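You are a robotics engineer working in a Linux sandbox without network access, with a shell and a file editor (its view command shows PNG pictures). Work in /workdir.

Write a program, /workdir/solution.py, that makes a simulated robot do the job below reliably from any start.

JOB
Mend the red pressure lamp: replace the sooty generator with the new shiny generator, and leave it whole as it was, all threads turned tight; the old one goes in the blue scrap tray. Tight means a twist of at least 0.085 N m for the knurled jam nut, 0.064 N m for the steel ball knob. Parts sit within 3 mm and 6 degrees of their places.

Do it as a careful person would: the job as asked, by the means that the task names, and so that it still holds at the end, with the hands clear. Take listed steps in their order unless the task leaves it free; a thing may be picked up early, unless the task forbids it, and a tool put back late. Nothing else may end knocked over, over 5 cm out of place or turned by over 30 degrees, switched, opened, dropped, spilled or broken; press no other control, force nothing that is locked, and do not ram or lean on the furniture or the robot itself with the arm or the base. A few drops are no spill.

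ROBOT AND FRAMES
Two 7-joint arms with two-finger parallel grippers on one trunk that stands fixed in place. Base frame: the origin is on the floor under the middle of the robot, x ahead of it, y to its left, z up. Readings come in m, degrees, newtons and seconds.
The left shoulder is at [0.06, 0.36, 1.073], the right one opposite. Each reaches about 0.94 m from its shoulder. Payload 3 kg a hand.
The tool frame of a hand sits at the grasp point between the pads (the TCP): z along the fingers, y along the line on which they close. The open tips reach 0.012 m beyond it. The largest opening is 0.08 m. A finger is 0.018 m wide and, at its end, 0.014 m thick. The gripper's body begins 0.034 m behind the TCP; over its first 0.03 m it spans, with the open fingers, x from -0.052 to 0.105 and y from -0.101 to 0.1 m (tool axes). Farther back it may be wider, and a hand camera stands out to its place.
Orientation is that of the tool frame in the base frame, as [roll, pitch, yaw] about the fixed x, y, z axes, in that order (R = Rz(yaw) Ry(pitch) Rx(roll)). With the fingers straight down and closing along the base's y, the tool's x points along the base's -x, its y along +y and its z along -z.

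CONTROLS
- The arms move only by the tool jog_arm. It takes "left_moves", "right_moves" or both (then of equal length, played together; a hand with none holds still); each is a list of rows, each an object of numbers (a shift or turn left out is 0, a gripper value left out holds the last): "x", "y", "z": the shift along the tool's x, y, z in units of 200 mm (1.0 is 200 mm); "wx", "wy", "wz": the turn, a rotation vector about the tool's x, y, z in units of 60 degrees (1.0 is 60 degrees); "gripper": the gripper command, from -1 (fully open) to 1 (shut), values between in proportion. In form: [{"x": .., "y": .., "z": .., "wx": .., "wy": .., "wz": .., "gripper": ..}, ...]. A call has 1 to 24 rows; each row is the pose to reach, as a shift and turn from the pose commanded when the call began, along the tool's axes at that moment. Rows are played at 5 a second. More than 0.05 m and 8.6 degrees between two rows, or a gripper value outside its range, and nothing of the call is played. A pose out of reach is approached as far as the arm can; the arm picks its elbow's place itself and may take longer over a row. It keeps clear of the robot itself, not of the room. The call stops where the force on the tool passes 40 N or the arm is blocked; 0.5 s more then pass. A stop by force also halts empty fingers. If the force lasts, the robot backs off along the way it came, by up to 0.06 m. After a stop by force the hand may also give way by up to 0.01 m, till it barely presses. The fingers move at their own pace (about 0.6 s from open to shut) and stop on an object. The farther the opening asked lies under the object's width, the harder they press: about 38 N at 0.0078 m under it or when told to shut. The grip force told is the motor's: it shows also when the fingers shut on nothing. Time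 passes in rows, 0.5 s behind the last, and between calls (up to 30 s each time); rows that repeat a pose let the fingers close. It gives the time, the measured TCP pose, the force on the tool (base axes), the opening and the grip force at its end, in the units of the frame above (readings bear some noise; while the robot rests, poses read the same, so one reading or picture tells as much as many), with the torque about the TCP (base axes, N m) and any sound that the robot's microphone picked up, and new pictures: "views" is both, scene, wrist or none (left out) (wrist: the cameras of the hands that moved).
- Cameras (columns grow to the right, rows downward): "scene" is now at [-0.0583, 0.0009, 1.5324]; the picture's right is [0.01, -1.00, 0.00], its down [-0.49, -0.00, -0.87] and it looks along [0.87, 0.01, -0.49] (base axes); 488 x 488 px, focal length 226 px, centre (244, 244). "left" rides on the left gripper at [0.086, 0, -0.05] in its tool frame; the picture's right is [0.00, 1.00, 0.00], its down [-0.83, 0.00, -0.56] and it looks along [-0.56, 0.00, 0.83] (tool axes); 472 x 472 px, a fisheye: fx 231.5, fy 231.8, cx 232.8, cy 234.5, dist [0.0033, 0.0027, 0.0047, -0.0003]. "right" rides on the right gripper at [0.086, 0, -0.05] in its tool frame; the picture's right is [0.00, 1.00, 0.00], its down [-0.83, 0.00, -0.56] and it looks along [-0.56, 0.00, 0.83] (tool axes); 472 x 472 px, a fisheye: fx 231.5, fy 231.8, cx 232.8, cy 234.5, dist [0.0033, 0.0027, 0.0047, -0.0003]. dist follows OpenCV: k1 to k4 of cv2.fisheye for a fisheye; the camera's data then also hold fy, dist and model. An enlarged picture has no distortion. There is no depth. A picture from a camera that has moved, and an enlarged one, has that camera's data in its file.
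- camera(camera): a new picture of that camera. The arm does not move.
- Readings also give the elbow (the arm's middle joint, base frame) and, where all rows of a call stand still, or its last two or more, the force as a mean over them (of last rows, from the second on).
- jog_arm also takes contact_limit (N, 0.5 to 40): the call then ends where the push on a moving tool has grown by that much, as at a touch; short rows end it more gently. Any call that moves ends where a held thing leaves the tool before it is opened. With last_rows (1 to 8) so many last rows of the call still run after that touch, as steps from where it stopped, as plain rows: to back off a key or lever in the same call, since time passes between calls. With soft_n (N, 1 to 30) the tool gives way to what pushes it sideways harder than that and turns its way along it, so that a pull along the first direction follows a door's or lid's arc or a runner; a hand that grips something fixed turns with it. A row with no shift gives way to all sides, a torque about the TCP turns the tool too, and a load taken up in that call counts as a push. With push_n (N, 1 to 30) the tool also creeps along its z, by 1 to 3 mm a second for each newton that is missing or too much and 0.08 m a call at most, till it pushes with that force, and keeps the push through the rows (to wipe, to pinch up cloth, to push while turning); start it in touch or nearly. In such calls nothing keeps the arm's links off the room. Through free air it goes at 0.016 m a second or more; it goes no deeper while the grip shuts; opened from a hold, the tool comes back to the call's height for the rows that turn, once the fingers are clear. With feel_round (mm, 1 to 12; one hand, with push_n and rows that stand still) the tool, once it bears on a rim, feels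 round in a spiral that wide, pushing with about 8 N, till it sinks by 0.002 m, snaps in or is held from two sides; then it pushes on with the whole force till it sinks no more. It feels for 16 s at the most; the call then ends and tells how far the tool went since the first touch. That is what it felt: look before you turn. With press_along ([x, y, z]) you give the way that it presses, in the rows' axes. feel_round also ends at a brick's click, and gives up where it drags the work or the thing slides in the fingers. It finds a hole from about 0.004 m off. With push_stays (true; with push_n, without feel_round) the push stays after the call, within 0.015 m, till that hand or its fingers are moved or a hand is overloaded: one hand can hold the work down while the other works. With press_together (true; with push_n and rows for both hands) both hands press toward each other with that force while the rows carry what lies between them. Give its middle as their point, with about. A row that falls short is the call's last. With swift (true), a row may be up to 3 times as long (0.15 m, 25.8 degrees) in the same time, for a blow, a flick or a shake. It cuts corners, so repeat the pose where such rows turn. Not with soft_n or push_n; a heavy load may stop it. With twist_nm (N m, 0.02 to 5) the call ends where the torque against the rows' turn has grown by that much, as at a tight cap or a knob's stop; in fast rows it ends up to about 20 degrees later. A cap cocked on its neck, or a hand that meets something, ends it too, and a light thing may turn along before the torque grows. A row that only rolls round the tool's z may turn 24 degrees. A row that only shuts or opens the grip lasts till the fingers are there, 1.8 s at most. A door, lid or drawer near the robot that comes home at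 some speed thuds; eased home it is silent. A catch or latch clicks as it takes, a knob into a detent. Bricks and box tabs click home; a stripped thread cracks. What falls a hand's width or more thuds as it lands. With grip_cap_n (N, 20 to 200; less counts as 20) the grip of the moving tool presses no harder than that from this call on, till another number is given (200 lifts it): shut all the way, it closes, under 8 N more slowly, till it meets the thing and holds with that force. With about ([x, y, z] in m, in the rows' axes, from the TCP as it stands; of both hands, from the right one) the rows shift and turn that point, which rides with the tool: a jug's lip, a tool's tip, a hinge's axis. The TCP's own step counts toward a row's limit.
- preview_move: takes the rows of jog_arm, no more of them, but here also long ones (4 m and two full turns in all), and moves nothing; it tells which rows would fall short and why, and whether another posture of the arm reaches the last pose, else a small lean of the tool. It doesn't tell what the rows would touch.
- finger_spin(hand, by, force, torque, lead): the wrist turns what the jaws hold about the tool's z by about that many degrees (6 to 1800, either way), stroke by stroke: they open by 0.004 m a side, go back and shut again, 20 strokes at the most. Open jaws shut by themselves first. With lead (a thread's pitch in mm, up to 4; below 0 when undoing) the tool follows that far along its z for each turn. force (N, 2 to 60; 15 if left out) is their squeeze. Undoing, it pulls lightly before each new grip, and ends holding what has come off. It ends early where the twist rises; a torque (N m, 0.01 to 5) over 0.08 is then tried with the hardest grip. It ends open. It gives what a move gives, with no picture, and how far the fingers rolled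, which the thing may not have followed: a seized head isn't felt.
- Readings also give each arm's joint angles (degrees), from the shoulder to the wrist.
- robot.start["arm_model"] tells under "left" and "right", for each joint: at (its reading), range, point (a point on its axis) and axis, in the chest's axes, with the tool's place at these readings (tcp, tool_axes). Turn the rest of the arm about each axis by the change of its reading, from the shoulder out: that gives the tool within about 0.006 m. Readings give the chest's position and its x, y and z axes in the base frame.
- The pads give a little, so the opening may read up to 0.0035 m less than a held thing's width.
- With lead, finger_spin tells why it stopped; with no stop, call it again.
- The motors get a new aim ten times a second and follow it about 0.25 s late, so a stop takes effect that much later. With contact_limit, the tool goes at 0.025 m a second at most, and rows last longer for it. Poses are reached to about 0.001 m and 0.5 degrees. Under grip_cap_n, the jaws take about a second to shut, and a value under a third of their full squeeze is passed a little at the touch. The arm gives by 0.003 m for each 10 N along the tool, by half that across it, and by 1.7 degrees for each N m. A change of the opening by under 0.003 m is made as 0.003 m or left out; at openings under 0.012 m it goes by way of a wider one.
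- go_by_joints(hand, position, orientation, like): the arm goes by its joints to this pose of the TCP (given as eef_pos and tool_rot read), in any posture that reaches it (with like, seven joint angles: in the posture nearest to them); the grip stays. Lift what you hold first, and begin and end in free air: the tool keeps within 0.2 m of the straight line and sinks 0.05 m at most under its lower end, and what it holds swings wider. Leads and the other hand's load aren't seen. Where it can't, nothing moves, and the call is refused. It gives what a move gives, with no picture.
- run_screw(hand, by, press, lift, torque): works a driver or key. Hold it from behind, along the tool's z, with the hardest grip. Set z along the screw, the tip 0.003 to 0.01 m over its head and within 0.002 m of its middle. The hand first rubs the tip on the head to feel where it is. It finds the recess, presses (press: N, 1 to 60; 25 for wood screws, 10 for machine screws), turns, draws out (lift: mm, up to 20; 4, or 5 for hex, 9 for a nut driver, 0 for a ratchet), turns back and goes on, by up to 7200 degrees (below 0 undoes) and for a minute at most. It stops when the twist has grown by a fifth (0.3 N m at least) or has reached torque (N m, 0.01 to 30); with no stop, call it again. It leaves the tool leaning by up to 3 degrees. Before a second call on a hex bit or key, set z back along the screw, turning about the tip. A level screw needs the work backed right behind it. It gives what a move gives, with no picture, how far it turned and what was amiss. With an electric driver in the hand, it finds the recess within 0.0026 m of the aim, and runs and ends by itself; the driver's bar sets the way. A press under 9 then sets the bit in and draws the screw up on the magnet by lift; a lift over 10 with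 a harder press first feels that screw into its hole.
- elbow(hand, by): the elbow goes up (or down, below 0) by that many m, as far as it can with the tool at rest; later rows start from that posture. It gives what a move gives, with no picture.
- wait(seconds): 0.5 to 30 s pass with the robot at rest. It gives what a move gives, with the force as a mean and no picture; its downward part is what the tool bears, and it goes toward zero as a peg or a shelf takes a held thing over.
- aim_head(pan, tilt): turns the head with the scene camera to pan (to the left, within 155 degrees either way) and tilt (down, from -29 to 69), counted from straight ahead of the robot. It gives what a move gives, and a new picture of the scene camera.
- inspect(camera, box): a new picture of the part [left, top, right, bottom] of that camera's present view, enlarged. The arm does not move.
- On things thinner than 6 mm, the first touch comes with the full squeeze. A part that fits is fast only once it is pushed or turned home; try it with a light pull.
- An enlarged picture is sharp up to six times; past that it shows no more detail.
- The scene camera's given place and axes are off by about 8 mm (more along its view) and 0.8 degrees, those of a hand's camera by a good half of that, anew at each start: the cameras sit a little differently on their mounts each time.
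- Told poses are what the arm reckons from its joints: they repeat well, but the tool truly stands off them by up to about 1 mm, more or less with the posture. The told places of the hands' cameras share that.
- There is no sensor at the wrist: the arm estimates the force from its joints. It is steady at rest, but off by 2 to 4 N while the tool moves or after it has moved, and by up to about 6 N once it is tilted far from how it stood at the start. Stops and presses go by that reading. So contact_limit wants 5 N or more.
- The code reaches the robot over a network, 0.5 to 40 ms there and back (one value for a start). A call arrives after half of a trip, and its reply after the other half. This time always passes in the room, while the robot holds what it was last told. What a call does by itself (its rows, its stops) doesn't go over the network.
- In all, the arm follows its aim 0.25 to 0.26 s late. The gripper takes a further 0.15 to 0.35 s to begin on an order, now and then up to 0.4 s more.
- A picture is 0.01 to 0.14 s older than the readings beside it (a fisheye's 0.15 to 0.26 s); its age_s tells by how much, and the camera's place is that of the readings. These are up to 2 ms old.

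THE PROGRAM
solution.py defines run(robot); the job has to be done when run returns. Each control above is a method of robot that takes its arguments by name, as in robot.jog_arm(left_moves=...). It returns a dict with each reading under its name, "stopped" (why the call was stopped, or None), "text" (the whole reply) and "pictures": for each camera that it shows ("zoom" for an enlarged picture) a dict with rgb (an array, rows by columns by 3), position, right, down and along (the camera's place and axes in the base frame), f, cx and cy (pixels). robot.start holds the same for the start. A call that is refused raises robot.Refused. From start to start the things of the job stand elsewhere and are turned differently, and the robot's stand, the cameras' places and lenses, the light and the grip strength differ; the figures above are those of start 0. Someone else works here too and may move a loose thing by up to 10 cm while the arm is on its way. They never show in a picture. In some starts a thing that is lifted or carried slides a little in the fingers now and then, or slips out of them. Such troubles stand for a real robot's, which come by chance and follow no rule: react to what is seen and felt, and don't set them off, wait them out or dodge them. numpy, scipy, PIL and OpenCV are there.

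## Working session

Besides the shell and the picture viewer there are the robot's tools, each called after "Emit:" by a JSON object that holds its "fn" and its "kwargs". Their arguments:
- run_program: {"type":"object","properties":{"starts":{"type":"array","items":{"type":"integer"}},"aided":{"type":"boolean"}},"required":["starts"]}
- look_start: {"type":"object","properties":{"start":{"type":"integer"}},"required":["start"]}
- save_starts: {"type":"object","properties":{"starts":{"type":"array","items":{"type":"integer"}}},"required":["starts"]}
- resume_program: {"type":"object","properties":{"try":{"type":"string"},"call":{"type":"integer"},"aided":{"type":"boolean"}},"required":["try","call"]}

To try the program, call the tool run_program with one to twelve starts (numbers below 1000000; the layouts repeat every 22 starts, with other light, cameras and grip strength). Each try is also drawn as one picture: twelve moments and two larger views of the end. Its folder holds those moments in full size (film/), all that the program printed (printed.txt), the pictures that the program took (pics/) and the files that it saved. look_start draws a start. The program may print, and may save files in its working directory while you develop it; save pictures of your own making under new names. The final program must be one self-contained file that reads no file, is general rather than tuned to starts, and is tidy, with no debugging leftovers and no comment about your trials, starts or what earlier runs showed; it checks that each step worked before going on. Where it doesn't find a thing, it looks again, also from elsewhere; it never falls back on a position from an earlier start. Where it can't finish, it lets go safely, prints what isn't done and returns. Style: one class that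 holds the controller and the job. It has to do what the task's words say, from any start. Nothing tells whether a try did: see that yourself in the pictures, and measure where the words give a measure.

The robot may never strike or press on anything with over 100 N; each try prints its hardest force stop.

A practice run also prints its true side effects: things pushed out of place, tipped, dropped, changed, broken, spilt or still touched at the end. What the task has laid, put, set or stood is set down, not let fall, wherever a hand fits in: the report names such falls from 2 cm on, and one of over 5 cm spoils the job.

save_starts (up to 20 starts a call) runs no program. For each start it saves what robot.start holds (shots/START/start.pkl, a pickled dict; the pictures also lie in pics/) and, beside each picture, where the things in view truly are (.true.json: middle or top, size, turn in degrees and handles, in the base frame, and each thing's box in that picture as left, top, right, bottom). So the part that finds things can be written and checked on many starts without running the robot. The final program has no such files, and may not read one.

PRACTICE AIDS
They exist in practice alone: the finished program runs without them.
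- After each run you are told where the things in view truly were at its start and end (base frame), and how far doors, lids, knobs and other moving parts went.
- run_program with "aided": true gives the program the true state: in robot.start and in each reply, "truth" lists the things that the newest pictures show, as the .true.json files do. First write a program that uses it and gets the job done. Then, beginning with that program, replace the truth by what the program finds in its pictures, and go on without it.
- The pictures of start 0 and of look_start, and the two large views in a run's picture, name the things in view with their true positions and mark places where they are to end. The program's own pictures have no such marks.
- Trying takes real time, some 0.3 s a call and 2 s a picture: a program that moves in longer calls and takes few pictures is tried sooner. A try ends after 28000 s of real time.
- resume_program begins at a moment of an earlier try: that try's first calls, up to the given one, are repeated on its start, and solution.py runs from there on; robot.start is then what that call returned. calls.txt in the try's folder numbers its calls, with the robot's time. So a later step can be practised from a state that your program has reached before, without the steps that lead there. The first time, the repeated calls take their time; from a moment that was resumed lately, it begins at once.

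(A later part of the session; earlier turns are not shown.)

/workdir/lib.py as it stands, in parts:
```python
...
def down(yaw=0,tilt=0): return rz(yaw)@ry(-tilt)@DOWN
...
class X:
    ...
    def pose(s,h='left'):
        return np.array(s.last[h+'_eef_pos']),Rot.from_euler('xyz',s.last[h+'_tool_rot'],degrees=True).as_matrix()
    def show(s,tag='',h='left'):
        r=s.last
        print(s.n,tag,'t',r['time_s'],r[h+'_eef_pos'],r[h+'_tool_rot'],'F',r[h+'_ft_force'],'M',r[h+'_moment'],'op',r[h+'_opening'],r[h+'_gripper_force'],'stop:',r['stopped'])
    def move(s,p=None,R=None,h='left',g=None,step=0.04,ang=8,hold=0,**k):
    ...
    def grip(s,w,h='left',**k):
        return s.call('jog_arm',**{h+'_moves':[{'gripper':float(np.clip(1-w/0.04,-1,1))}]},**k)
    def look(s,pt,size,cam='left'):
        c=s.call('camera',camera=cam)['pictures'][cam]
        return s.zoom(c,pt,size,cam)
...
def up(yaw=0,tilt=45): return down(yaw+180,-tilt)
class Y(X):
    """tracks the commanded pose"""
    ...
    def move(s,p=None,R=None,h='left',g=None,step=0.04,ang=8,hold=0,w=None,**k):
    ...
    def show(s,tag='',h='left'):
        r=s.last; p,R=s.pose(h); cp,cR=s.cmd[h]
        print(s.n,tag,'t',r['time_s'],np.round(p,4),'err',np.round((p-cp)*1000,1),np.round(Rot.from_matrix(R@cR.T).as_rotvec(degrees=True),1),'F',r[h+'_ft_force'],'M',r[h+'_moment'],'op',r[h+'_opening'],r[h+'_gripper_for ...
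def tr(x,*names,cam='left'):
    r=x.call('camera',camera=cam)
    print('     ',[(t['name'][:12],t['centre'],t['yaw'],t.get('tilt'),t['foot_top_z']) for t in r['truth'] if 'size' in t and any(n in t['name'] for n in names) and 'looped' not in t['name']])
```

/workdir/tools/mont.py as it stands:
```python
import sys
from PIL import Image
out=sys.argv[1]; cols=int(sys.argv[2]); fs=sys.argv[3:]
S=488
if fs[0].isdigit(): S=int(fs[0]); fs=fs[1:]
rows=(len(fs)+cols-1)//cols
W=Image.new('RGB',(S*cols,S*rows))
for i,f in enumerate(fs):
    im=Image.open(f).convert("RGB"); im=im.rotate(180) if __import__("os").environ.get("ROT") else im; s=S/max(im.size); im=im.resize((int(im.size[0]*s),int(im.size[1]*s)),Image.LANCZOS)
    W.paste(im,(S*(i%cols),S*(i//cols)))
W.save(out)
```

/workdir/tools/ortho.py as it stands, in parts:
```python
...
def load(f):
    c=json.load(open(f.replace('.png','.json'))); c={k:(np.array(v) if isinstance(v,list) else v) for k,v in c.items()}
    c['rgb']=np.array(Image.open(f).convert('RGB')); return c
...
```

View /tmp/a.png

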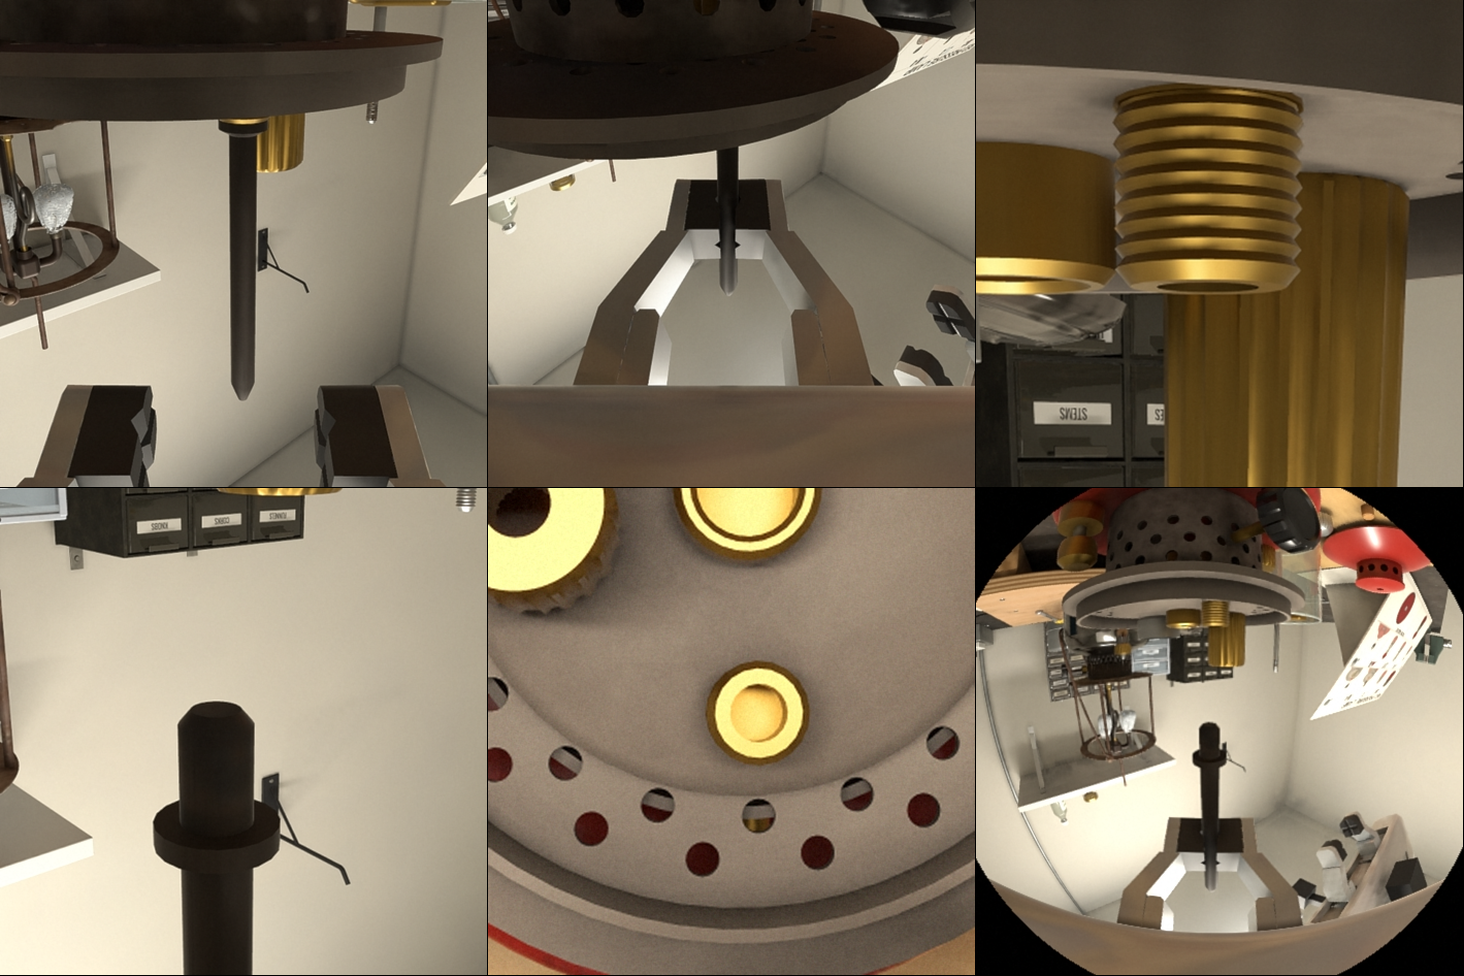

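```bash
cd /workdir; cat > solution.py <<'EOF'
import sys; sys.path.insert(0,'/workdir')
from lib import *
def run(robot):
    x=Y(robot)
    L=np.array([0.7545,0.1125,0]); G=np.array([0.7277,0.1111,0]); B=np.array([0.755,0.11,0])
    N=B+[-0.09,0.11,0]
    x.move(N+[0,0,1.065],up(0,45)); x.show()
    x.move(N+[0,0,0.90],contact_limit=8); x.show()
    x.move(N+[0,0,0.866],contact_limit=8); x.show()
    x.move(N+[0,0,0.85],contact_limit=5,step=0.002); x.show()
    x.grip(0.03); tr(x,'nut','fount','generator')
    x.move(N+[0,0,0.92]); 
    x.look(N+[0,0,0.85],0.06)
    x.move(N+[-0.04,0.04,1.15]); x.show(); tr(x,'nut','fount','generator')
    u=np.array([np.cos(np.radians(60)),np.sin(np.radians(60)),0])
    x.move(G-0.04*u+[0,0,1.02],down(60,60),h='right',w=0.03); x.show('','right')
    x.move(G+[0,0,1.0],h='right'); x.show('','right')
    x.grip(0,h='right',grip_cap_n=30); x.show('','right')
    x.move(G+[0,0,1.025],h='right',step=0.005); x.show('','right')
    T=np.array([0.761,-0.067,0])
    x.move(T+[0,0,1.04],h='right'); x.show('','right')
    x.move(T+[0,0,1.04],down(60,0),h='right'); x.show('','right')
    x.move(T+[0,0,1.04],down(-30,0),h='right'); x.show('','right')
    x.move(T+[0,0,1.04],up(60,0),h='right'); x.show('','right')
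    x.move(T+[0,0,1.0],up(60,30),h='right'); x.show('','right')
    x.look(T+[0,0,0.85],0.2,'right')
    x.look(T+[0,0,0.9],0.3,'left')
    tr(x,'generator','tray',cam='right')
EOF
```

```text
(no output)
```

Emit:
{"fn": "resume_program", "kwargs": {"try": "runs/023_start2", "call": 331, "aided": true}}

```text
start 2: the program ran to its end; ended at 659 s after 25 calls; force stops 0; side effects: rl worn is still touched; picture: runs/025_start2/film.png
truly, at the start (base frame, m): shiny generator middle [0.695, -0.025, 0.877], turned -90.0 degrees; preheater cup middle [0.728, 0.11, 0.984], turned -90.0 degrees; dusty glass globe middle [0.755, 0.11, 0.995], turned -90.0 degrees; red enamel hood middle [0.755, 0.11, 1.064], turned -90.0 degrees; knurled jam nut middle [0.728, 0.11, 0.963], turned -90.0 degrees; tarnished burner middle [0.742, 0.11, 1.024], turned -90.0 degrees; steel ball knob middle [0.755, 0.11, 1.103], turned -90.0 degrees; scrap top [0.761, -0.067, 0.836], turned 93.0 degrees
truly, at the end (base frame, m): shiny generator middle [0.695, -0.025, 0.877], turned -90.0 degrees; preheater cup middle [0.782, 0.112, 0.954], turned -88.0 degrees; dusty glass globe middle [0.81, 0.271, 0.882], turned -10.0 degrees; red enamel hood middle [0.709, 0.33, 0.858], turned -114.0 degrees; knurled jam nut middle [0.664, 0.219, 0.847], turned 35.0 degrees; tarnished burner middle [0.797, 0.269, 0.914], turned -89.0 degrees; steel ball knob middle [0.74, 0.241, 0.843], turned -13.0 degrees; sooty generator middle [0.765, -0.057, 1.0], turned 153.0 degrees; scrap top [0.761, -0.067, 0.836], turned 93.0 degrees; blue scrap tray middle [0.761, -0.067, 0.843], turned 93.0 degrees; red lamp fount middle [0.754, 0.113, 0.896], turned -87.0 degrees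; repair board middle [0.755, 0.11, 0.833], turned -90.0 degrees; brass hand pump middle [0.93, -0.18, 0.83], turned 90.0 degrees; filler cap middle [0.963, 0.147, 0.968], turned -90.0 degrees; pump plunger middle [0.93, -0.25, 0.83], slid to 0.0 (shut 0.0, open 0.09); fuel valve wheel middle [1.054, 0.074, 0.989], turned to 0.0 degrees (shut 0.0, open 180.0)
truly, parts that move: generator jam nut turns from 0 (shut) to 1440 (open) degrees: 0 at the start, 0 to 0 on the way, 0 at the end; fuel valve wheel turns from 0 (shut) to 180 (open) degrees: 0 at the start, 0 to 0 on the way, 0 at the end; pump plunger slides from 0 (shut) to 90 (open) mm: 0 at the start, 0 to 0 on the way, 0 at the end
 in row 8 (left hand): the force on the tool changed by as much []
      [('shiny genera', [0.695, -0.025, 0.877], -90.0, 0, [0.836, 0.918]), ('knurled jam ', [0.664, 0.219, 0.847], 35.0, 0, [0.832, 0.862]), ('sooty genera', [0.727, 0.111, 0.989], -87.0, 0, [0.948, 1.03]), ('red lamp fou', [0.754, 0.113, 0.896], -87.0, 0, [0.834, 0.958])]
10  t 642.2 [0.6247 0.2601 1.1493] err [-0.3  0.1 -0.7] [-0.1  0.  -0.1] F [0.2, -0.9, 0.2] M [0.15, -0.05, 0.21] op 0.0302 0.1 q [13, -13, -5, 138, -32, 12, -143]  []
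      [('shiny genera', [0.695, -0.025, 0.877], -90.0, 0, [0.836, 0.918]), ('knurled jam ', [0.664, 0.219, 0.847], 35.0, 0, [0.832, 0.862]), ('sooty genera', [0.727, 0.111, 0.989], -87.0, 0, [0.948, 1.03]), ('red lamp fou', [0.754, 0.113, 0.896], -87.0, 0, [0.834, 0.958])]
12  t 643.8 [0.7073 0.0759 1.0204] err [-0.4 -0.6  0.4] [ 0.1  0.  -0.1] F [-0.3, -0.1, -2.8] M [0.1, -0.12, -0.14] op 0.0305 0.0 q [54, 33, -25, 94, 104, 31, -107]  []
13  t 644.8 [0.7272 0.1103 1.0006] err [-0.5 -0.8  0.6] [ 0.1  0.1 -0.1] F [0.3, 0.1, -3.6] M [0.37, -0.09, 0.1] op 0.0305 0.1 q [53, 41, -23, 85, 103, 30, -103]  []
14  t 646.6 [0.7278 0.1109 1.    ] err [ 0.1 -0.2  0. ] [ 0.1  0.1 -0.1] F [0.7, 0.9, -3.0] M [0.29, -0.05, 0.01] op 0.0046 38.8 q [53, 41, -23, 85, 103, 30, -104]  []
15  t 648.1 [0.7283 0.1102 1.0254] err [ 0.6 -0.9  0.4] [ 0.1  0.1 -0.1] F [3.2, 0.9, -2.2] M [0.01, 0.12, 0.2] op 0.0046 39.3 q [54, 40, -26, 85, 100, 31, -100]  []
16  t 649.6 [ 0.7601 -0.0674  1.0399] err [-0.9 -0.4 -0.1] [ 0.1  0.1 -0. ] F [-0.1, 0.5, -2.5] M [0.21, -0.03, -0.17] op 0.0046 38.9 q [44, 30, -31, 98, 97, 45, -108]  []
17  t 651.8 [ 0.7602 -0.0677  1.0409] err [-0.8 -0.7  0.9] [ 0.1 -0.1 -0.2] F [0.8, 1.7, 0.9] M [-0.23, 0.21, -0.11] op 0.0046 39.0 q [47, 52, -47, 56, 36, 84, -50]  []
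18  t 654.6 [ 0.7615 -0.0678  1.0399] err [ 0.5 -0.8 -0.1] [ 0.3 -0.2 -0. ] F [1.6, -1.2, 0.5] M [0.13, 0.17, -0.06] op 0.0046 39.1 q [51, 57, -58, 56, 46, 87, 36]  []
19  t 657.8 [ 0.7603 -0.0667  1.04  ] err [-0.7  0.3  0. ] [ 0.2 -0.   2.7] F [1.3, -0.4, 1.1] M [0.15, 0.16, -0.07] op 0.0046 39.0 q [56, 74, -90, 54, 77, 100, 118]  []
20  t 659.1 [ 0.76  -0.066  1.001] err [-1.  1.  1.] [-0.  -0.3  2.1] F [1.6, 0.2, 0.0] M [0.04, 0.08, 0.09] op 0.0046 39.3 q [71, 70, -84, 87, 99, 79, 99]  []
      [('shiny genera', [0.695, -0.025, 0.877], -90.0, 0, [0.836, 0.918]), ('sooty genera', [0.765, -0.057, 1.0], 153.0, 90, [0.993, 1.007]), ('blue scrap t', [0.761, -0.067, 0.843], 93.0, 0, [0.832, 0.854])]
```

```bash
cd /workdir; P=runs/025_start2/pics; python3 tools/mont.py /tmp/a.png 3 $(ls $P/*zoom.png | tail -3) ; tail -1 runs/025_start2/calls.txt; cut -c1-250 runs/025_start2/printed.txt | head -8
```

```text
356 659.1 s camera
1  t 627.3 [0.6646 0.22   1.0647] err [-0.4  0.  -0.3] [-0.1  0.  -0.1] F [2.1, 0.8, -0.1] M [0.03, 0.18, 0.11] op 0.0203 27.5 q [3, 3, 4, 129, -62, 6, -113]  []
2  t 634.4 [0.6653 0.2194 0.8999] err [ 0.3 -0.6 -0.1] [-0.  -0.1 -0.1] F [-1.2, 1.2, 0.4] M [0.17, -0.16, 0.16] op 0.0203 27.4 q [2, 23, 7, 118, -126, 10, -49]  []
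3  t 636.3 [0.6649 0.2196 0.8653] err [-0.1 -0.4 -0.7] [ 0.   0.  -0.1] F [0.0, -2.1, -0.8] M [0.48, -0.32, 0.27] op 0.0203 26.6 q [0, 27, 10, 117, -133, 13, -43]  []
4  t 638.3 [0.6649 0.2194 0.8559] err [-0.1 -0.6  0. ] [ 0.   0.  -0.1] F [1.2, 1.2, -0.2] M [0.01, -0.04, 0.14] op 0.0203 26.7 q [0, 28, 10, 116, -134, 14, -42] stopped in row 8 (left hand): the force on the tool changed by as much []
      [('shiny genera', [0.695, -0.025, 0.877], -90.0, 0, [0.836, 0.918]), ('knurled jam ', [0.664, 0.219, 0.847], 35.0, 0, [0.832, 0.862]), ('sooty genera', [0.727, 0.111, 0.989], -87.0, 0, [0.948, 1.03]), ('red lamp fou', [0.754, 0.113, 0.896], -87
10  t 642.2 [0.6247 0.2601 1.1493] err [-0.3  0.1 -0.7] [-0.1  0.  -0.1] F [0.2, -0.9, 0.2] M [0.15, -0.05, 0.21] op 0.0302 0.1 q [13, -13, -5, 138, -32, 12, -143]  []
      [('shiny genera', [0.695, -0.025, 0.877], -90.0, 0, [0.836, 0.918]), ('knurled jam ', [0.664, 0.219, 0.847], 35.0, 0, [0.832, 0.862]), ('sooty genera', [0.727, 0.111, 0.989], -87.0, 0, [0.948, 1.03]), ('red lamp fou', [0.754, 0.113, 0.896], -87
12  t 643.8 [0.7073 0.0759 1.0204] err [-0.4 -0.6  0.4] [ 0.1  0.  -0.1] F [-0.3, -0.1, -2.8] M [0.1, -0.12, -0.14] op 0.0305 0.0 q [54, 33, -25, 94, 104, 31, -107]  []
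```

View /tmp/a.png

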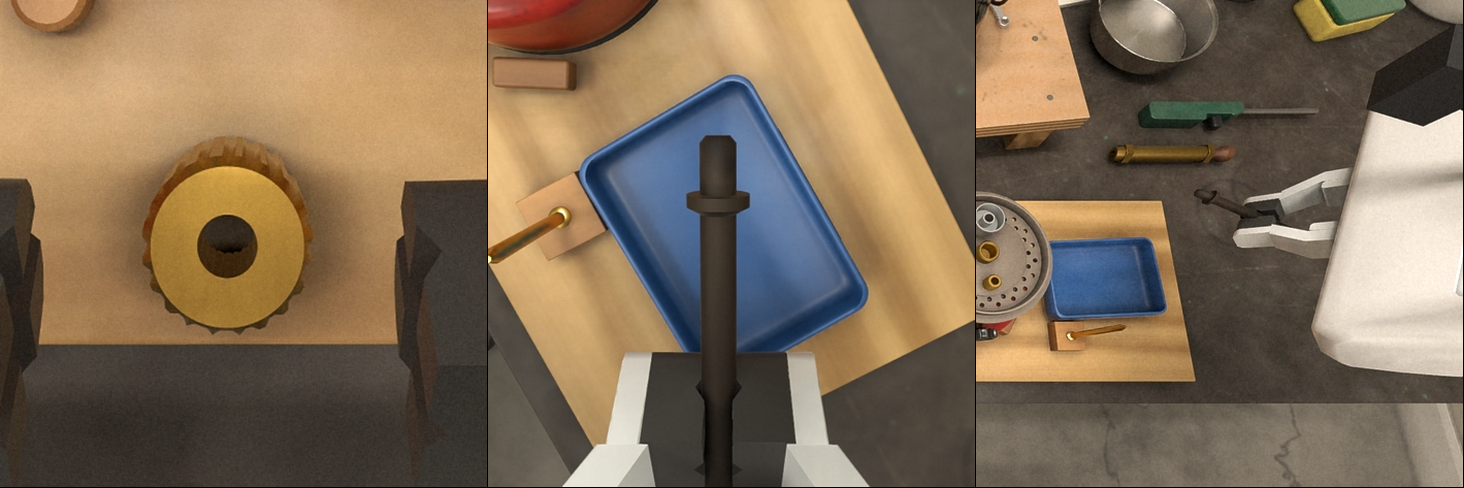

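```bash
cd /workdir; python3 - <<'EOF'
import json,glob,numpy as np
for i in range(20):
    d={}
    for f in glob.glob(f'/workdir/shots/{i}/pics/*.true.json')+glob.glob(f'/workdir/shots/{i}/*.true.json'):
        T=json.load(open(f)); T=T if isinstance(T,list) else T.get('things',T)
        for t in T: d[t['name']]=t
    L=np.array(d['red lamp fount']['centre'][:2]); t=d.get('blue scrap tray')
    c=np.array(t['centre'][:2]) if t else None
    print(i,L,None if t is None else (np.round(c-L,3),t['yaw'],t['size'],'dR %.3f dL %.3f'%(np.linalg.norm(c-[.06,-.36]),np.linalg.norm(c-[.06,.36]))))
print(sorted(d))
EOF
```

```text
Traceback (most recent call last):
  File "<stdin>", line 7, in <module>
KeyError: 'red lamp fount'
```

```bash
cd /workdir; ls shots/0 shots/0/pics; cat shots/0/pics/*left.true.json | head -c 1500; echo; python3 - <<'EOF'
import json,glob,numpy as np
names=set()
for i in range(20):
    d={}
    for f in glob.glob(f'/workdir/shots/{i}/pics/*.true.json')+glob.glob(f'/workdir/shots/{i}/*.true.json'):
        T=json.load(open(f)); T=T if isinstance(T,list) else T.get('things',T)
        for t in T: d[t['name']]=t
    names|=set(d)
    k=[n for n in d if 'hood' in n or 'knob' in n or 'board' in n][0]
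    L=np.array(d[k]['centre'][:2]); t=d.get('blue scrap tray',d.get('scrap'))
    c=np.array(t.get('centre',t.get('top'))[:2]) if t else None
    print(i,L,None if t is None else (np.round(c-L,3),t['yaw'],t['size'],'dR %.3f dL %.3f'%(np.linalg.norm(c-[.06,-.36]),np.linalg.norm(c-[.06,.36]))))
print(sorted(names))
EOF
```

```text
shots/0:
pics
start.pkl

shots/0/pics:
000_left.json
000_left.png
000_left.true.json
000_right.json
000_right.png
000_right.true.json
000_scene.json
000_scene.png
000_scene.true.json
{"time_s": 0.0, "things": [{"name": "shiny generator", "centre": [0.695, 0.025, 0.877], "size": [0.01, 0.01, 0.082], "yaw": -90.0, "tilt": 0, "foot_top_z": [0.836, 0.918], "box": [109, 194, 123, 208]}, {"name": "preheater cup", "centre": [0.728, 0.16, 0.984], "size": [0.026, 0.025, 0.013], "yaw": -90.0, "tilt": 0, "foot_top_z": [0.978, 0.991], "box": [146, 226, 159, 237]}, {"name": "dusty glass globe", "centre": [0.755, 0.16, 0.995], "size": [0.098, 0.098, 0.1], "yaw": -90.0, "tilt": 0, "foot_top_z": [0.945, 1.045], "box": [137, 214, 179, 265]}, {"name": "red enamel hood", "centre": [0.755, 0.16, 1.064], "size": [0.131, 0.131, 0.053], "yaw": -90.0, "tilt": 0, "foot_top_z": [1.038, 1.091], "box": [119, 233, 178, 284]}, {"name": "knurled jam nut", "centre": [0.728, 0.16, 0.963], "size": [0.021, 0.021, 0.03], "yaw": -90.0, "tilt": 0, "foot_top_z": [0.948, 0.978], "box": [152, 220, 161, 228]}, {"name": "tarnished burner", "centre": [0.742, 0.16, 1.024], "size": [0.075, 0.046, 0.158], "yaw": -90.0, "tilt": 0, "foot_top_z": [0.945, 1.103]}, {"name": "steel ball knob", "centre": [0.755, 0.16, 1.103], "size": [0.025, 0.025, 0.023], "yaw": -90.0, "tilt": 0, "foot_top_z": [1.092, 1.115], "box": [133, 270, 146, 285]}, {"name": "scrap", "top": [0.81, -0.045, 0.836], "size": [0.119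, 0.084], "yaw": -90.0}]}
0 [0.755 0.16 ] (array([ 0.055, -0.205]), -90.0, [0.119, 0.084], 'dR 0.813 dL 0.852')
1 [0.755 0.21 ] (array([ 0.028, -0.156]), 91.0, [0.119, 0.084], 'dR 0.833 dL 0.785')
2 [0.755 0.11 ] (array([ 0.006, -0.177]), 93.0, [0.119, 0.084], 'dR 0.760 dL 0.821')
3 [0.705 0.01 ] (array([ 0.055, -0.205]), -90.0, [0.119, 0.084], 'dR 0.719 dL 0.893')
4 [0.655 0.11 ] (array([ 0.055, -0.205]), -90.0, [0.119, 0.084], 'dR 0.702 dL 0.793')
5 [0.755 0.16 ] (array([-0.037, -0.229]), -47.0, [0.119, 0.084], 'dR 0.719 dL 0.785')
6 [0.655 0.06 ] (array([-0.066, -0.223]), -94.0, [0.119, 0.084], 'dR 0.564 dL 0.744')
7 [0.655 0.01 ] (array([-0.051, -0.226]), 81.0, [0.119, 0.084], 'dR 0.563 dL 0.792')
8 [0.655 0.01 ] (array([-0.016, -0.222]), 155.0, [0.119, 0.084], 'dR 0.598 dL 0.814')
9 [0.755 0.16 ] (array([ 0.055, -0.205]), -90.0, [0.119, 0.084], 'dR 0.813 dL 0.852')
10 [0.705 0.16 ] (array([ 0.055, -0.205]), -90.0, [0.119, 0.084], 'dR 0.768 dL 0.809')
11 [0.755 0.16 ] (array([-0.049, -0.211]), 7.0, [0.119, 0.084], 'dR 0.716 dL 0.766')
12 [0.755 0.16 ] (array([-0.062, -0.229]), -66.0, [0.119, 0.084], 'dR 0.697 dL 0.765')
13 [0.755 0.11 ] (array([ 0.055, -0.205]), -90.0, [0.119, 0.084], 'dR 0.795 dL 0.877')
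14 [0.705 0.06 ] (array([ 0.055, -0.205]), -90.0, [0.119, 0.084], 'dR 0.732 dL 0.863')
15 [0.755 0.16 ] (array([ 0.055, -0.205]), -90.0, [0.119, 0.084], 'dR 0.813 dL 0.852')
16 [0.755 0.06 ] (array([ 0.055, -0.205]), -90.0, [0.119, 0.084], 'dR 0.780 dL 0.904')
17 [0.655 0.01 ] (array([ 0.055, -0.205]), -90.0, [0.119, 0.084], 'dR 0.671 dL 0.855')
18 [0.755 0.11 ] (array([-0.023, -0.218]), -174.0, [0.119, 0.084], 'dR 0.718 dL 0.819')
19 [0.755 0.11 ] (array([ 0.055, -0.205]), -90.0, [0.119, 0.084], 'dR 0.795 dL 0.877')
['dusty glass globe', 'knurled jam nut', 'lantern mantle', 'looped generator tube', 'preheater cup', 'red enamel hood', 'red lamp fount', 'scrap', 'shiny generator', 'sooty generator', 'steel ball knob', 'tarnished burner']
```

```bash
cd /workdir; cat > solution.py <<'EOF'
import sys; sys.path.insert(0,'/workdir')
from lib import *
def run(robot):
    x=Y(robot)
    L=np.array([0.7545,0.1125,0]); G=np.array([0.7275,0.1111,0]); B=np.array([0.755,0.11,0])
    T=np.array([0.761,-0.067-0.014,0])
    x.move(T+[0,0,0.96],up(90,15),h='right'); x.show('','right')
    x.move(T+[0,0,0.87],h='right',contact_limit=8); x.show('','right')
    x.move(T+[0,0,0.845],h='right',contact_limit=5,step=0.002); x.show('','right')
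    tr(x,'generator','tray',cam='right')
    x.grip(0.02,h='right'); tr(x,'generator','tray',cam='right')
    x.move(T+[0,0,1.0],h='right')
    x.move([0.62,-0.15,1.1],down(0,0),h='right',g=-1); x.show('','right')
    x.move([0.55,-0.25,1.1],down(60,50),h='right',g=-1); x.show('','right')
    tr(x,'generator','tray',cam='right')
    S=B+[-0.06,-0.135,0]
    x.move(L+[-0.05,0,1.12],up(60,0)); x.show()
    x.move(L+[-0.05,0,1.12],down(-60,0)); x.show()
    x.move(S+[0,0,1.04],down(90,0)); x.show()
    x.look(S+[0,0,0.88],0.1)
    x.move(S+[0,0,0.93],w=0.024); x.show()
    x.look(S+[0,0,0.88],0.1)
    x.move(S+[0,0,0.897],contact_limit=6); x.show()
    x.grip(0,grip_cap_n=30); x.show()
    x.look(S+[0,0,0.88],0.1)
    x.move(S+[0,0,0.92],step=0.005); x.show(); tr(x,'generator')
    x.move(S+[0,0,1.04]); x.show(); tr(x,'generator')
    x.move(G+[0,0,1.03],down(0)); x.show(); tr(x,'generator')
    x.look(G+[0,0,0.97],0.05)
    x.move(G+[0,0,1.005],contact_limit=5,step=0.002); x.show(); tr(x,'generator','fount')
    x.look(G+[0,0,0.97],0.05)
    x.grip(0.02); tr(x,'generator','fount')
    x.move(G+[0,0,1.08]); x.show(); tr(x,'generator','fount')
EOF
```

```text
(no output)
```

Emit:
{"fn": "resume_program", "kwargs": {"try": "runs/025_start2", "call": 356, "aided": true}}

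```text
start 2: the program ran to its end; ended at 700 s after 38 calls; force stops 0; side effects: none; picture: runs/026_start2/film.png
truly, at the start (base frame, m): shiny generator middle [0.695, -0.025, 0.877], turned -90.0 degrees; preheater cup middle [0.728, 0.11, 0.984], turned -90.0 degrees; dusty glass globe middle [0.755, 0.11, 0.995], turned -90.0 degrees; red enamel hood middle [0.755, 0.11, 1.064], turned -90.0 degrees; knurled jam nut middle [0.728, 0.11, 0.963], turned -90.0 degrees; tarnished burner middle [0.742, 0.11, 1.024], turned -90.0 degrees; steel ball knob middle [0.755, 0.11, 1.103], turned -90.0 degrees; scrap top [0.761, -0.067, 0.836], turned 93.0 degrees
truly, at the end (base frame, m): shiny generator middle [0.728, 0.111, 0.989], turned 180.0 degrees; preheater cup middle [0.782, 0.112, 0.954], turned -88.0 degrees; dusty glass globe middle [0.81, 0.271, 0.882], turned -10.0 degrees; red enamel hood middle [0.709, 0.33, 0.858], turned -114.0 degrees; knurled jam nut middle [0.664, 0.219, 0.847], turned 35.0 degrees; tarnished burner middle [0.797, 0.269, 0.914], turned -89.0 degrees; steel ball knob middle [0.74, 0.241, 0.843], turned -13.0 degrees; sooty generator middle [0.755, -0.073, 0.84], turned 180.0 degrees; scrap top [0.761, -0.067, 0.836], turned 92.0 degrees; red lamp fount middle [0.754, 0.113, 0.896], turned -87.0 degrees; repair board middle [0.755, 0.11, 0.833], turned -90.0 degrees; filler cap middle [0.963, 0.147, 0.968], turned -90.0 degrees; blue scrap tray middle [0.761, -0.067, 0.843], turned 92.0 degrees; looped generator tube middle [1.03, 0.146, 1.069], turned -90.0 degrees; generator jam nut middle [1.042, 0.144, 1.023], turned to 0.0 degrees (shut 0.0, open 1440.0); lantern mantle middle [1.051, 0.131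, 1.088], turned -90.0 degrees
truly, parts that move: generator jam nut turns from 0 (shut) to 1440 (open) degrees: 0 at the start, 0 to 0 on the way, 0 at the end; fuel valve wheel turns from 0 (shut) to 180 (open) degrees: 0 at the start, 0 to 0 on the way, 0 at the end; pump plunger slides from 0 (shut) to 90 (open) mm: 0 at the start, 0 to 0 on the way, 0 at the end; lighter trigger slides from 0 (shut) to 9 (open) mm: -0 at the start, -0 to -0 on the way, -0 at the end
p 0.0302 0.0 q [45, 41, -22, 66, 14, 76, 115]  []
16  t 685.4 [ 0.6942 -0.0256  0.9303] err [-0.8 -0.6  0.3] [-0.1 -0.1  0. ] F [0.5, -1.1, 0.5] M [0.3, 0.03, -0.18] op 0.0243 0.1 q [45, 45, -20, 74, 16, 63, 114]  []
19  t 687.2 [ 0.6941 -0.0255  0.897 ] err [-0.9 -0.5  0. ] [-0.1 -0.   0. ] F [-0.3, -0.1, 1.0] M [0.13, -0.14, 0.04] op 0.0243 0.0 q [45, 48, -19, 76, 16, 60, 113]  []
20  t 688.9 [ 0.6945 -0.0255  0.8971] err [-0.5 -0.5  0.1] [-0.1 -0.1  0. ] F [0.3, -0.4, 0.6] M [0.1, -0.08, 0.02] op 0.0051 38.4 q [45, 48, -19, 76, 16, 60, 113]  []
23  t 690.4 [ 0.6945 -0.0258  0.9201] err [-0.5 -0.8  0.1] [-0.1 -0.1  0. ] F [-0.3, 1.8, 0.2] M [-0.11, -0.15, -0.05] op 0.0051 38.0 q [45, 46, -20, 75, 16, 62, 114]  []
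      [('shiny genera', [0.694, -0.025, 0.9], -90.0, 0, [0.86, 0.941]), ('sooty genera', [0.755, -0.073, 0.84], 180.0, 92, [0.832, 0.848])]
25  t 691.5 [ 0.6947 -0.025   1.0398] err [-0.3  0.  -0.2] [-0.  -0.   0.1] F [0.3, 0.1, 1.0] M [0.06, -0.1, 0.04] op 0.0051 38.3 q [45, 40, -21, 66, 14, 76, 115]  []
      [('shiny genera', [0.694, -0.025, 1.02], -90.0, 0, [0.979, 1.061]), ('sooty genera', [0.755, -0.073, 0.84], 180.0, 92, [0.832, 0.848])]
27  t 694.9 [0.7273 0.1109 1.0298] err [-0.2 -0.2 -0.2] [ 0.1 -0.1 -0.2] F [0.5, -0.5, 0.9] M [-0.05, -0.04, 0.0] op 0.0051 38.6 q [28, 32, -11, 79, 6, 69, 17]  []
      [('shiny genera', [0.728, 0.111, 1.01], 180.0, 0, [0.97, 1.051]), ('sooty genera', [0.755, -0.073, 0.84], 180.0, 92, [0.832, 0.848])]
31  t 698.1 [0.7272 0.1111 1.0088] err [-0.3  0.   0. ] [-0.   0.  -0.1] F [1.9, 1.7, 1.4] M [-0.05, -0.06, 0.02] op 0.0051 37.9 q [28, 33, -10, 81, 6, 66, 17] stopped in row 13 (left hand): the force on the tool changed by as muc []
      [('shiny genera', [0.728, 0.111, 0.989], 180.0, 0, [0.948, 1.03]), ('sooty genera', [0.755, -0.073, 0.84], 180.0, 92, [0.832, 0.848]), ('red lamp fou', [0.754, 0.113, 0.896], -87.0, 0, [0.834, 0.958])]
      [('shiny genera', [0.728, 0.111, 0.989], 180.0, 0, [0.948, 1.03]), ('sooty genera', [0.755, -0.073, 0.84], 180.0, 92, [0.832, 0.848]), ('red lamp fou', [0.754, 0.113, 0.896], -87.0, 0, [0.834, 0.958])]
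37  t 700.1 [0.727  0.1111 1.0801] err [-0.5  0.   0.1] [-0.  -0.1 -0.1] F [-0.5, 2.4, 0.3] M [-0.11, -0.3, -0.06] op 0.0203 0.1 q [28, 31, -10, 74, 5, 76, 18]  []
      [('shiny genera', [0.728, 0.111, 0.989], 180.0, 0, [0.948, 1.03]), ('sooty genera', [0.755, -0.073, 0.84], 180.0, 92, [0.832, 0.848]), ('red lamp fou', [0.754, 0.113, 0.896], -87.0, 0, [0.834, 0.958])]
```

```bash
cd /workdir; P=runs/026_start2/pics; python3 tools/mont.py /tmp/a.png 3 $(ls $P/*zoom.png | tail -5) $(ls $P/*left.png | tail -1); tail -1 runs/026_start2/calls.txt; cut -c1-250 runs/026_start2/printed.txt | head -14
```

```text
394 700.1 s camera
1  t 660.4 [ 0.7612 -0.0822  0.9592] err [ 0.2 -1.2 -0.8] [ 0.3  0.3 -0. ] F [0.2, -1.1, -1.0] M [0.08, 0.1, -0.05] op 0.0046 38.7 q [60, 74, -83, 71, 88, 92, 80]  []
2  t 664.5 [ 0.7611 -0.0822  0.8694] err [ 0.1 -1.2 -0.6] [ 0.4  0.3 -0.1] F [0.2, -0.9, 1.5] M [-0.05, 0.06, 0.05] op 0.0046 38.9 q [60, 80, -78, 73, 92, 85, 78]  []
3  t 667.6 [ 0.7613 -0.0819  0.8515] err [ 0.3 -0.9  0. ] [0.4 0.1 0.1] F [1.4, 0.3, -0.6] M [-0.01, 0.16, -0.06] op 0.0046 38.8 q [60, 80, -76, 73, 92, 83, 77] stopped in row 13 (right hand): the force on the tool changed by as mu []
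      [('shiny genera', [0.695, -0.025, 0.877], -90.0, 0, [0.836, 0.918]), ('sooty genera', [0.761, -0.072, 0.848], 162.0, 77, [0.832, 0.864]), ('blue scrap t', [0.761, -0.067, 0.843], 92.0, 0, [0.832, 0.854])]
      [('shiny genera', [0.695, -0.025, 0.877], -90.0, 0, [0.836, 0.918]), ('sooty genera', [0.755, -0.073, 0.84], 180.0, 92, [0.832, 0.848]), ('blue scrap t', [0.761, -0.067, 0.843], 92.0, 0, [0.832, 0.854])]
8  t 672.7 [ 0.6208 -0.1526  1.1002] err [ 0.8 -2.6  0.2] [0.3 0.1 0.5] F [0.7, 0.1, -0.7] M [-0.01, 0.08, -0.08] op 0.0799 0.1 q [87, 63, -101, 100, 61, 96, -17]  []
9  t 675.2 [ 0.5504 -0.2512  1.0998] err [ 0.4 -1.2 -0.2] [ 0.3 -0.2  0. ] F [0.8, 2.5, -1.7] M [-0.15, 0.05, 0.01] op 0.0799 0.1 q [109, 45, -119, 141, 92, 82, -109]  []
      [('shiny genera', [0.695, -0.025, 0.877], -90.0, 0, [0.836, 0.918]), ('sooty genera', [0.755, -0.073, 0.84], 180.0, 92, [0.832, 0.848]), ('blue scrap t', [0.761, -0.067, 0.843], 92.0, 0, [0.832, 0.854])]
11  t 677.7 [0.7039 0.1119 1.1201] err [-0.6 -0.6  0.1] [-0.  0.  0.] F [0.3, 1.8, 1.9] M [-0.19, -0.1, 0.02] op 0.0302 0.0 q [18, 25, 4, 76, -2, 78, -98]  []
12  t 679.8 [0.7041 0.1121 1.1197] err [-0.4 -0.4 -0.3] [-0.2 -0.  -0.1] F [1.9, -0.4, 1.4] M [0.12, -0.13, 0.04] op 0.0302 0.0 q [23, 25, -3, 77, 2, 78, -40]  []
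13  t 684.2 [ 0.694  -0.0253  1.0402] err [-1.  -0.3  0.2] [0.1 0.2 0. ] F [-0.3, 1.1, 1.6] M [-0.08, -0.08, -0.06] op 0.0302 0.0 q [45, 41, -22, 66, 14, 76, 115]  []
16  t 685.4 [ 0.6942 -0.0256  0.9303] err [-0.8 -0.6  0.3] [-0.1 -0.1  0. ] F [0.5, -1.1, 0.5] M [0.3, 0.03, -0.18] op 0.0243 0.1 q [45, 45, -20, 74, 16, 63, 114]  []
19  t 687.2 [ 0.6941 -0.0255  0.897 ] err [-0.9 -0.5  0. ] [-0.1 -0.   0. ] F [-0.3, -0.1, 1.0] M [0.13, -0.14, 0.04] op 0.0243 0.0 q [45, 48, -19, 76, 16, 60, 113]  []
20  t 688.9 [ 0.6945 -0.0255  0.8971] err [-0.5 -0.5  0.1] [-0.1 -0.1  0. ] F [0.3, -0.4, 0.6] M [0.1, -0.08, 0.02] op 0.0051 38.4 q [45, 48, -19, 76, 16, 60, 113]  []
```

View /tmp/a.png

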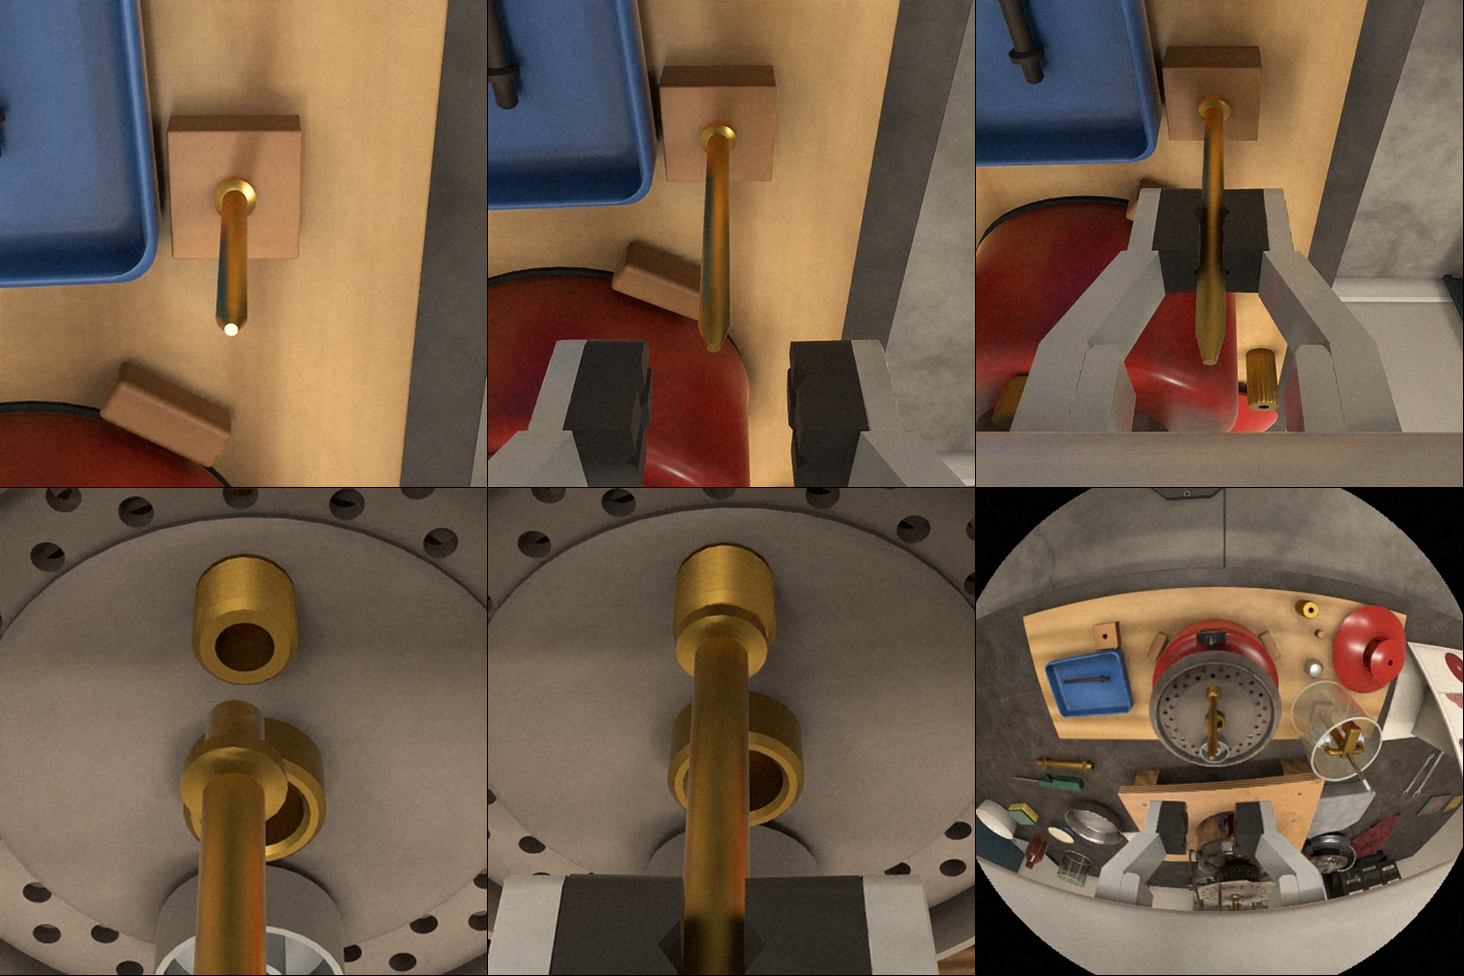

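```bash
cd /workdir; cat > solution.py <<'EOF'
import sys; sys.path.insert(0,'/workdir')
from lib import *
def run(robot):
    x=Y(robot)
    L=np.array([0.7545,0.1125,0]); G=np.array([0.7275,0.1111,0]); B=np.array([0.755,0.11,0])
    N=np.array([0.6649,0.2194,0])
    x.move(N+[0,0,1.1],down(-100)); x.show()
    x.move(N+[0,0,1.06],up(0,45),w=0.034); x.show()
    x.move(N+[0,0,0.90]); x.show()
    x.move(N+[0,0,0.856],contact_limit=8); x.show()
    x.grip(0,grip_cap_n=30); x.show()
    x.move(N+[0,0,1.07]); x.show(); tr(x,'nut')
    x.move(G+[0,0,1.07],up(65,45)); x.show(); tr(x,'nut','shiny')
    x.look(G+[0,0,1.05],0.06)
    x.move(G+[0,0,0.99],contact_limit=5); x.show(); tr(x,'nut','shiny')
    x.move(G+[0,0,0.972],contact_limit=5,step=0.002); x.show(); tr(x,'nut','shiny','fount')
    z=x.pose()[0][2]
    for i in range(6):
        if i: x.grip(0,grip_cap_n=20)
        z-=0.00026
        x.move(G+[0,0,z-0.0007],up(-10,45),ang=7); x.show('turn %d'%i); tr(x,'nut','shiny','fount')
        x.grip(0.031)
        x.move(G+[0,0,z],up(65,45),ang=8.5)
EOF
```

```text
(no output)
```

Emit:
{"fn": "resume_program", "kwargs": {"try": "runs/026_start2", "call": 394, "aided": true}}

```text
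start 2: the program ran to its end; ended at 765 s after 44 calls; force stops 0; side effects: none; picture: runs/027_start2/film.png
truly, at the start (base frame, m): shiny generator middle [0.695, -0.025, 0.877], turned -90.0 degrees; preheater cup middle [0.728, 0.11, 0.984], turned -90.0 degrees; dusty glass globe middle [0.755, 0.11, 0.995], turned -90.0 degrees; red enamel hood middle [0.755, 0.11, 1.064], turned -90.0 degrees; knurled jam nut middle [0.728, 0.11, 0.963], turned -90.0 degrees; tarnished burner middle [0.742, 0.11, 1.024], turned -90.0 degrees; steel ball knob middle [0.755, 0.11, 1.103], turned -90.0 degrees; scrap top [0.761, -0.067, 0.836], turned 93.0 degrees
truly, at the end (base frame, m): shiny generator middle [0.728, 0.11, 0.989], turned 176.0 degrees; preheater cup middle [0.782, 0.107, 0.954], turned -92.0 degrees; dusty glass globe middle [0.81, 0.271, 0.882], turned -10.0 degrees; red enamel hood middle [0.709, 0.33, 0.858], turned -114.0 degrees; knurled jam nut middle [0.727, 0.11, 0.966], turned 15.0 degrees; tarnished burner middle [0.797, 0.269, 0.914], turned -89.0 degrees; steel ball knob middle [0.74, 0.241, 0.843], turned -13.0 degrees; sooty generator middle [0.755, -0.073, 0.84], turned 180.0 degrees; scrap top [0.761, -0.067, 0.836], turned 92.0 degrees; red lamp fount middle [0.754, 0.11, 0.896], turned -91.0 degrees; repair board middle [0.755, 0.11, 0.833], turned -90.0 degrees; blue scrap tray middle [0.761, -0.067, 0.843], turned 92.0 degrees; filler cap middle [0.963, 0.147, 0.968], turned -90.0 degrees; looped generator tube middle [1.03, 0.146, 1.069], turned -90.0 degrees; pressure lantern middle [1.04, 0.15, 1.052], turned -90.0 degrees; fuel valve wheel middle [1.054, 0.074, 0.989], turned to 0.0 degrees (shut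 0.0, open 180.0)
truly, parts that move: pump plunger slides from 0 (shut) to 90 (open) mm: 0 at the start, 0 to 0 on the way, 0 at the end; fuel valve wheel turns from 0 (shut) to 180 (open) degrees: 0 at the start, 0 to 0 on the way, 0 at the end; lighter trigger slides from 0 (shut) to 9 (open) mm: -0 at the start, -0 to -0 on the way, -0 at the end; left mantle holder turns from 0 (shut) to 8 (open) degrees: 0 at the start, 0 to 0 on the way, 0 at the end; right mantle holder turns from 0 (shut) to 8 (open) degrees: -0 at the start, -0 to -0 on the way, -0 at the end; generator jam nut turns from 0 (shut) to 1440 (open) degrees: 0 at the start, 0 to 0 on the way, 0 at the end; lantern bail turns from 0 (shut) to 160 (open) degrees: -0 at the start, -0 to -0 on the way, -0 at the end
n the tool changed by as much []
      [('shiny genera', [0.727, 0.11, 0.989], -180.0, 0, [0.948, 1.03]), ('knurled jam ', [0.727, 0.111, 0.968], 99.0, 0, [0.953, 0.983]), ('red lamp fou', [0.753, 0.112, 0.896], -87.0, 0, [0.834, 0.958])]
16 turn 0 t 724.2 [0.7264 0.1098 0.9773] err [-1.1 -1.3  0.7] [ 0.1  0.1 -0. ] F [-1.9, -1.9, -1.6] M [0.05, -0.2, 0.19] op 0.02 27.3 q [15, 26, -1, 109, -75, 3, -101]  []
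      [('shiny genera', [0.726, 0.109, 0.989], -180.0, 0, [0.948, 1.03]), ('knurled jam ', [0.726, 0.11, 0.967], 24.0, 0, [0.952, 0.982]), ('red lamp fou', [0.752, 0.111, 0.896], -87.0, 0, [0.834, 0.958])]
21 turn 1 t 731.5 [0.726  0.1105 0.9764] err [-1.5 -0.6  0. ] [-0.1 -0.1 -0.3] F [-3.0, 0.0, 1.3] M [0.16, 0.17, 0.25] op 0.0205 17.5 q [15, 26, -1, 109, -77, 3, -100]  []
      [('shiny genera', [0.725, 0.11, 0.989], 179.0, 0, [0.948, 1.03]), ('knurled jam ', [0.725, 0.11, 0.967], -51.0, 0, [0.952, 0.982]), ('red lamp fou', [0.751, 0.111, 0.896], -89.0, 0, [0.834, 0.958])]
26 turn 2 t 739.0 [0.7259 0.1097 0.9773] err [-1.6 -1.4  1.2] [-0.2  0.  -0.2] F [1.7, -1.5, 2.0] M [0.03, -0.18, 0.11] op 0.0194 17.9 q [15, 26, 0, 109, -76, 3, -101]  []
      [('shiny genera', [0.726, 0.109, 0.989], 179.0, 0, [0.948, 1.03]), ('knurled jam ', [0.726, 0.11, 0.967], -122.0, 0, [0.952, 0.982]), ('red lamp fou', [0.752, 0.11, 0.896], -89.0, 0, [0.834, 0.958])]
31 turn 3 t 746.6 [0.7265 0.1099 0.9764] err [-1.  -1.2  0.5] [ 0.1  0.1 -0.1] F [-3.9, 1.2, -0.5] M [0.14, -0.12, -0.11] op 0.0205 18.9 q [15, 26, 0, 108, -76, 3, -100]  []
      [('shiny genera', [0.725, 0.11, 0.989], 177.0, 0, [0.948, 1.03]), ('knurled jam ', [0.725, 0.11, 0.967], 163.0, 0, [0.952, 0.982]), ('red lamp fou', [0.751, 0.11, 0.896], -90.0, 0, [0.834, 0.958])]
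36 turn 4 t 754.1 [0.7264 0.1105 0.9757] err [-1.1 -0.6  0.1] [-0.2 -0.1  0.1] F [-2.8, 1.9, 0.4] M [0.08, -0.18, 0.08] op 0.0205 18.5 q [16, 26, -2, 108, -76, 3, -100]  []
      [('shiny genera', [0.726, 0.11, 0.989], 176.0, 0, [0.948, 1.03]), ('knurled jam ', [0.726, 0.11, 0.966], 88.0, 0, [0.951, 0.981]), ('red lamp fou', [0.752, 0.11, 0.896], -91.0, 0, [0.834, 0.958])]
41 turn 5 t 762.1 [0.7269 0.1104 0.9758] err [-0.6 -0.7  0.5] [-0.1  0.  -0.2] F [3.0, -1.4, 1.1] M [0.06, -0.18, 0.05] op 0.02 18.5 q [16, 26, -1, 108, -76, 3, -101]  []
      [('shiny genera', [0.728, 0.11, 0.989], 176.0, 0, [0.948, 1.03]), ('knurled jam ', [0.727, 0.11, 0.966], 15.0, 0, [0.951, 0.981]), ('red lamp fou', [0.754, 0.11, 0.896], -91.0, 0, [0.834, 0.958])]
```

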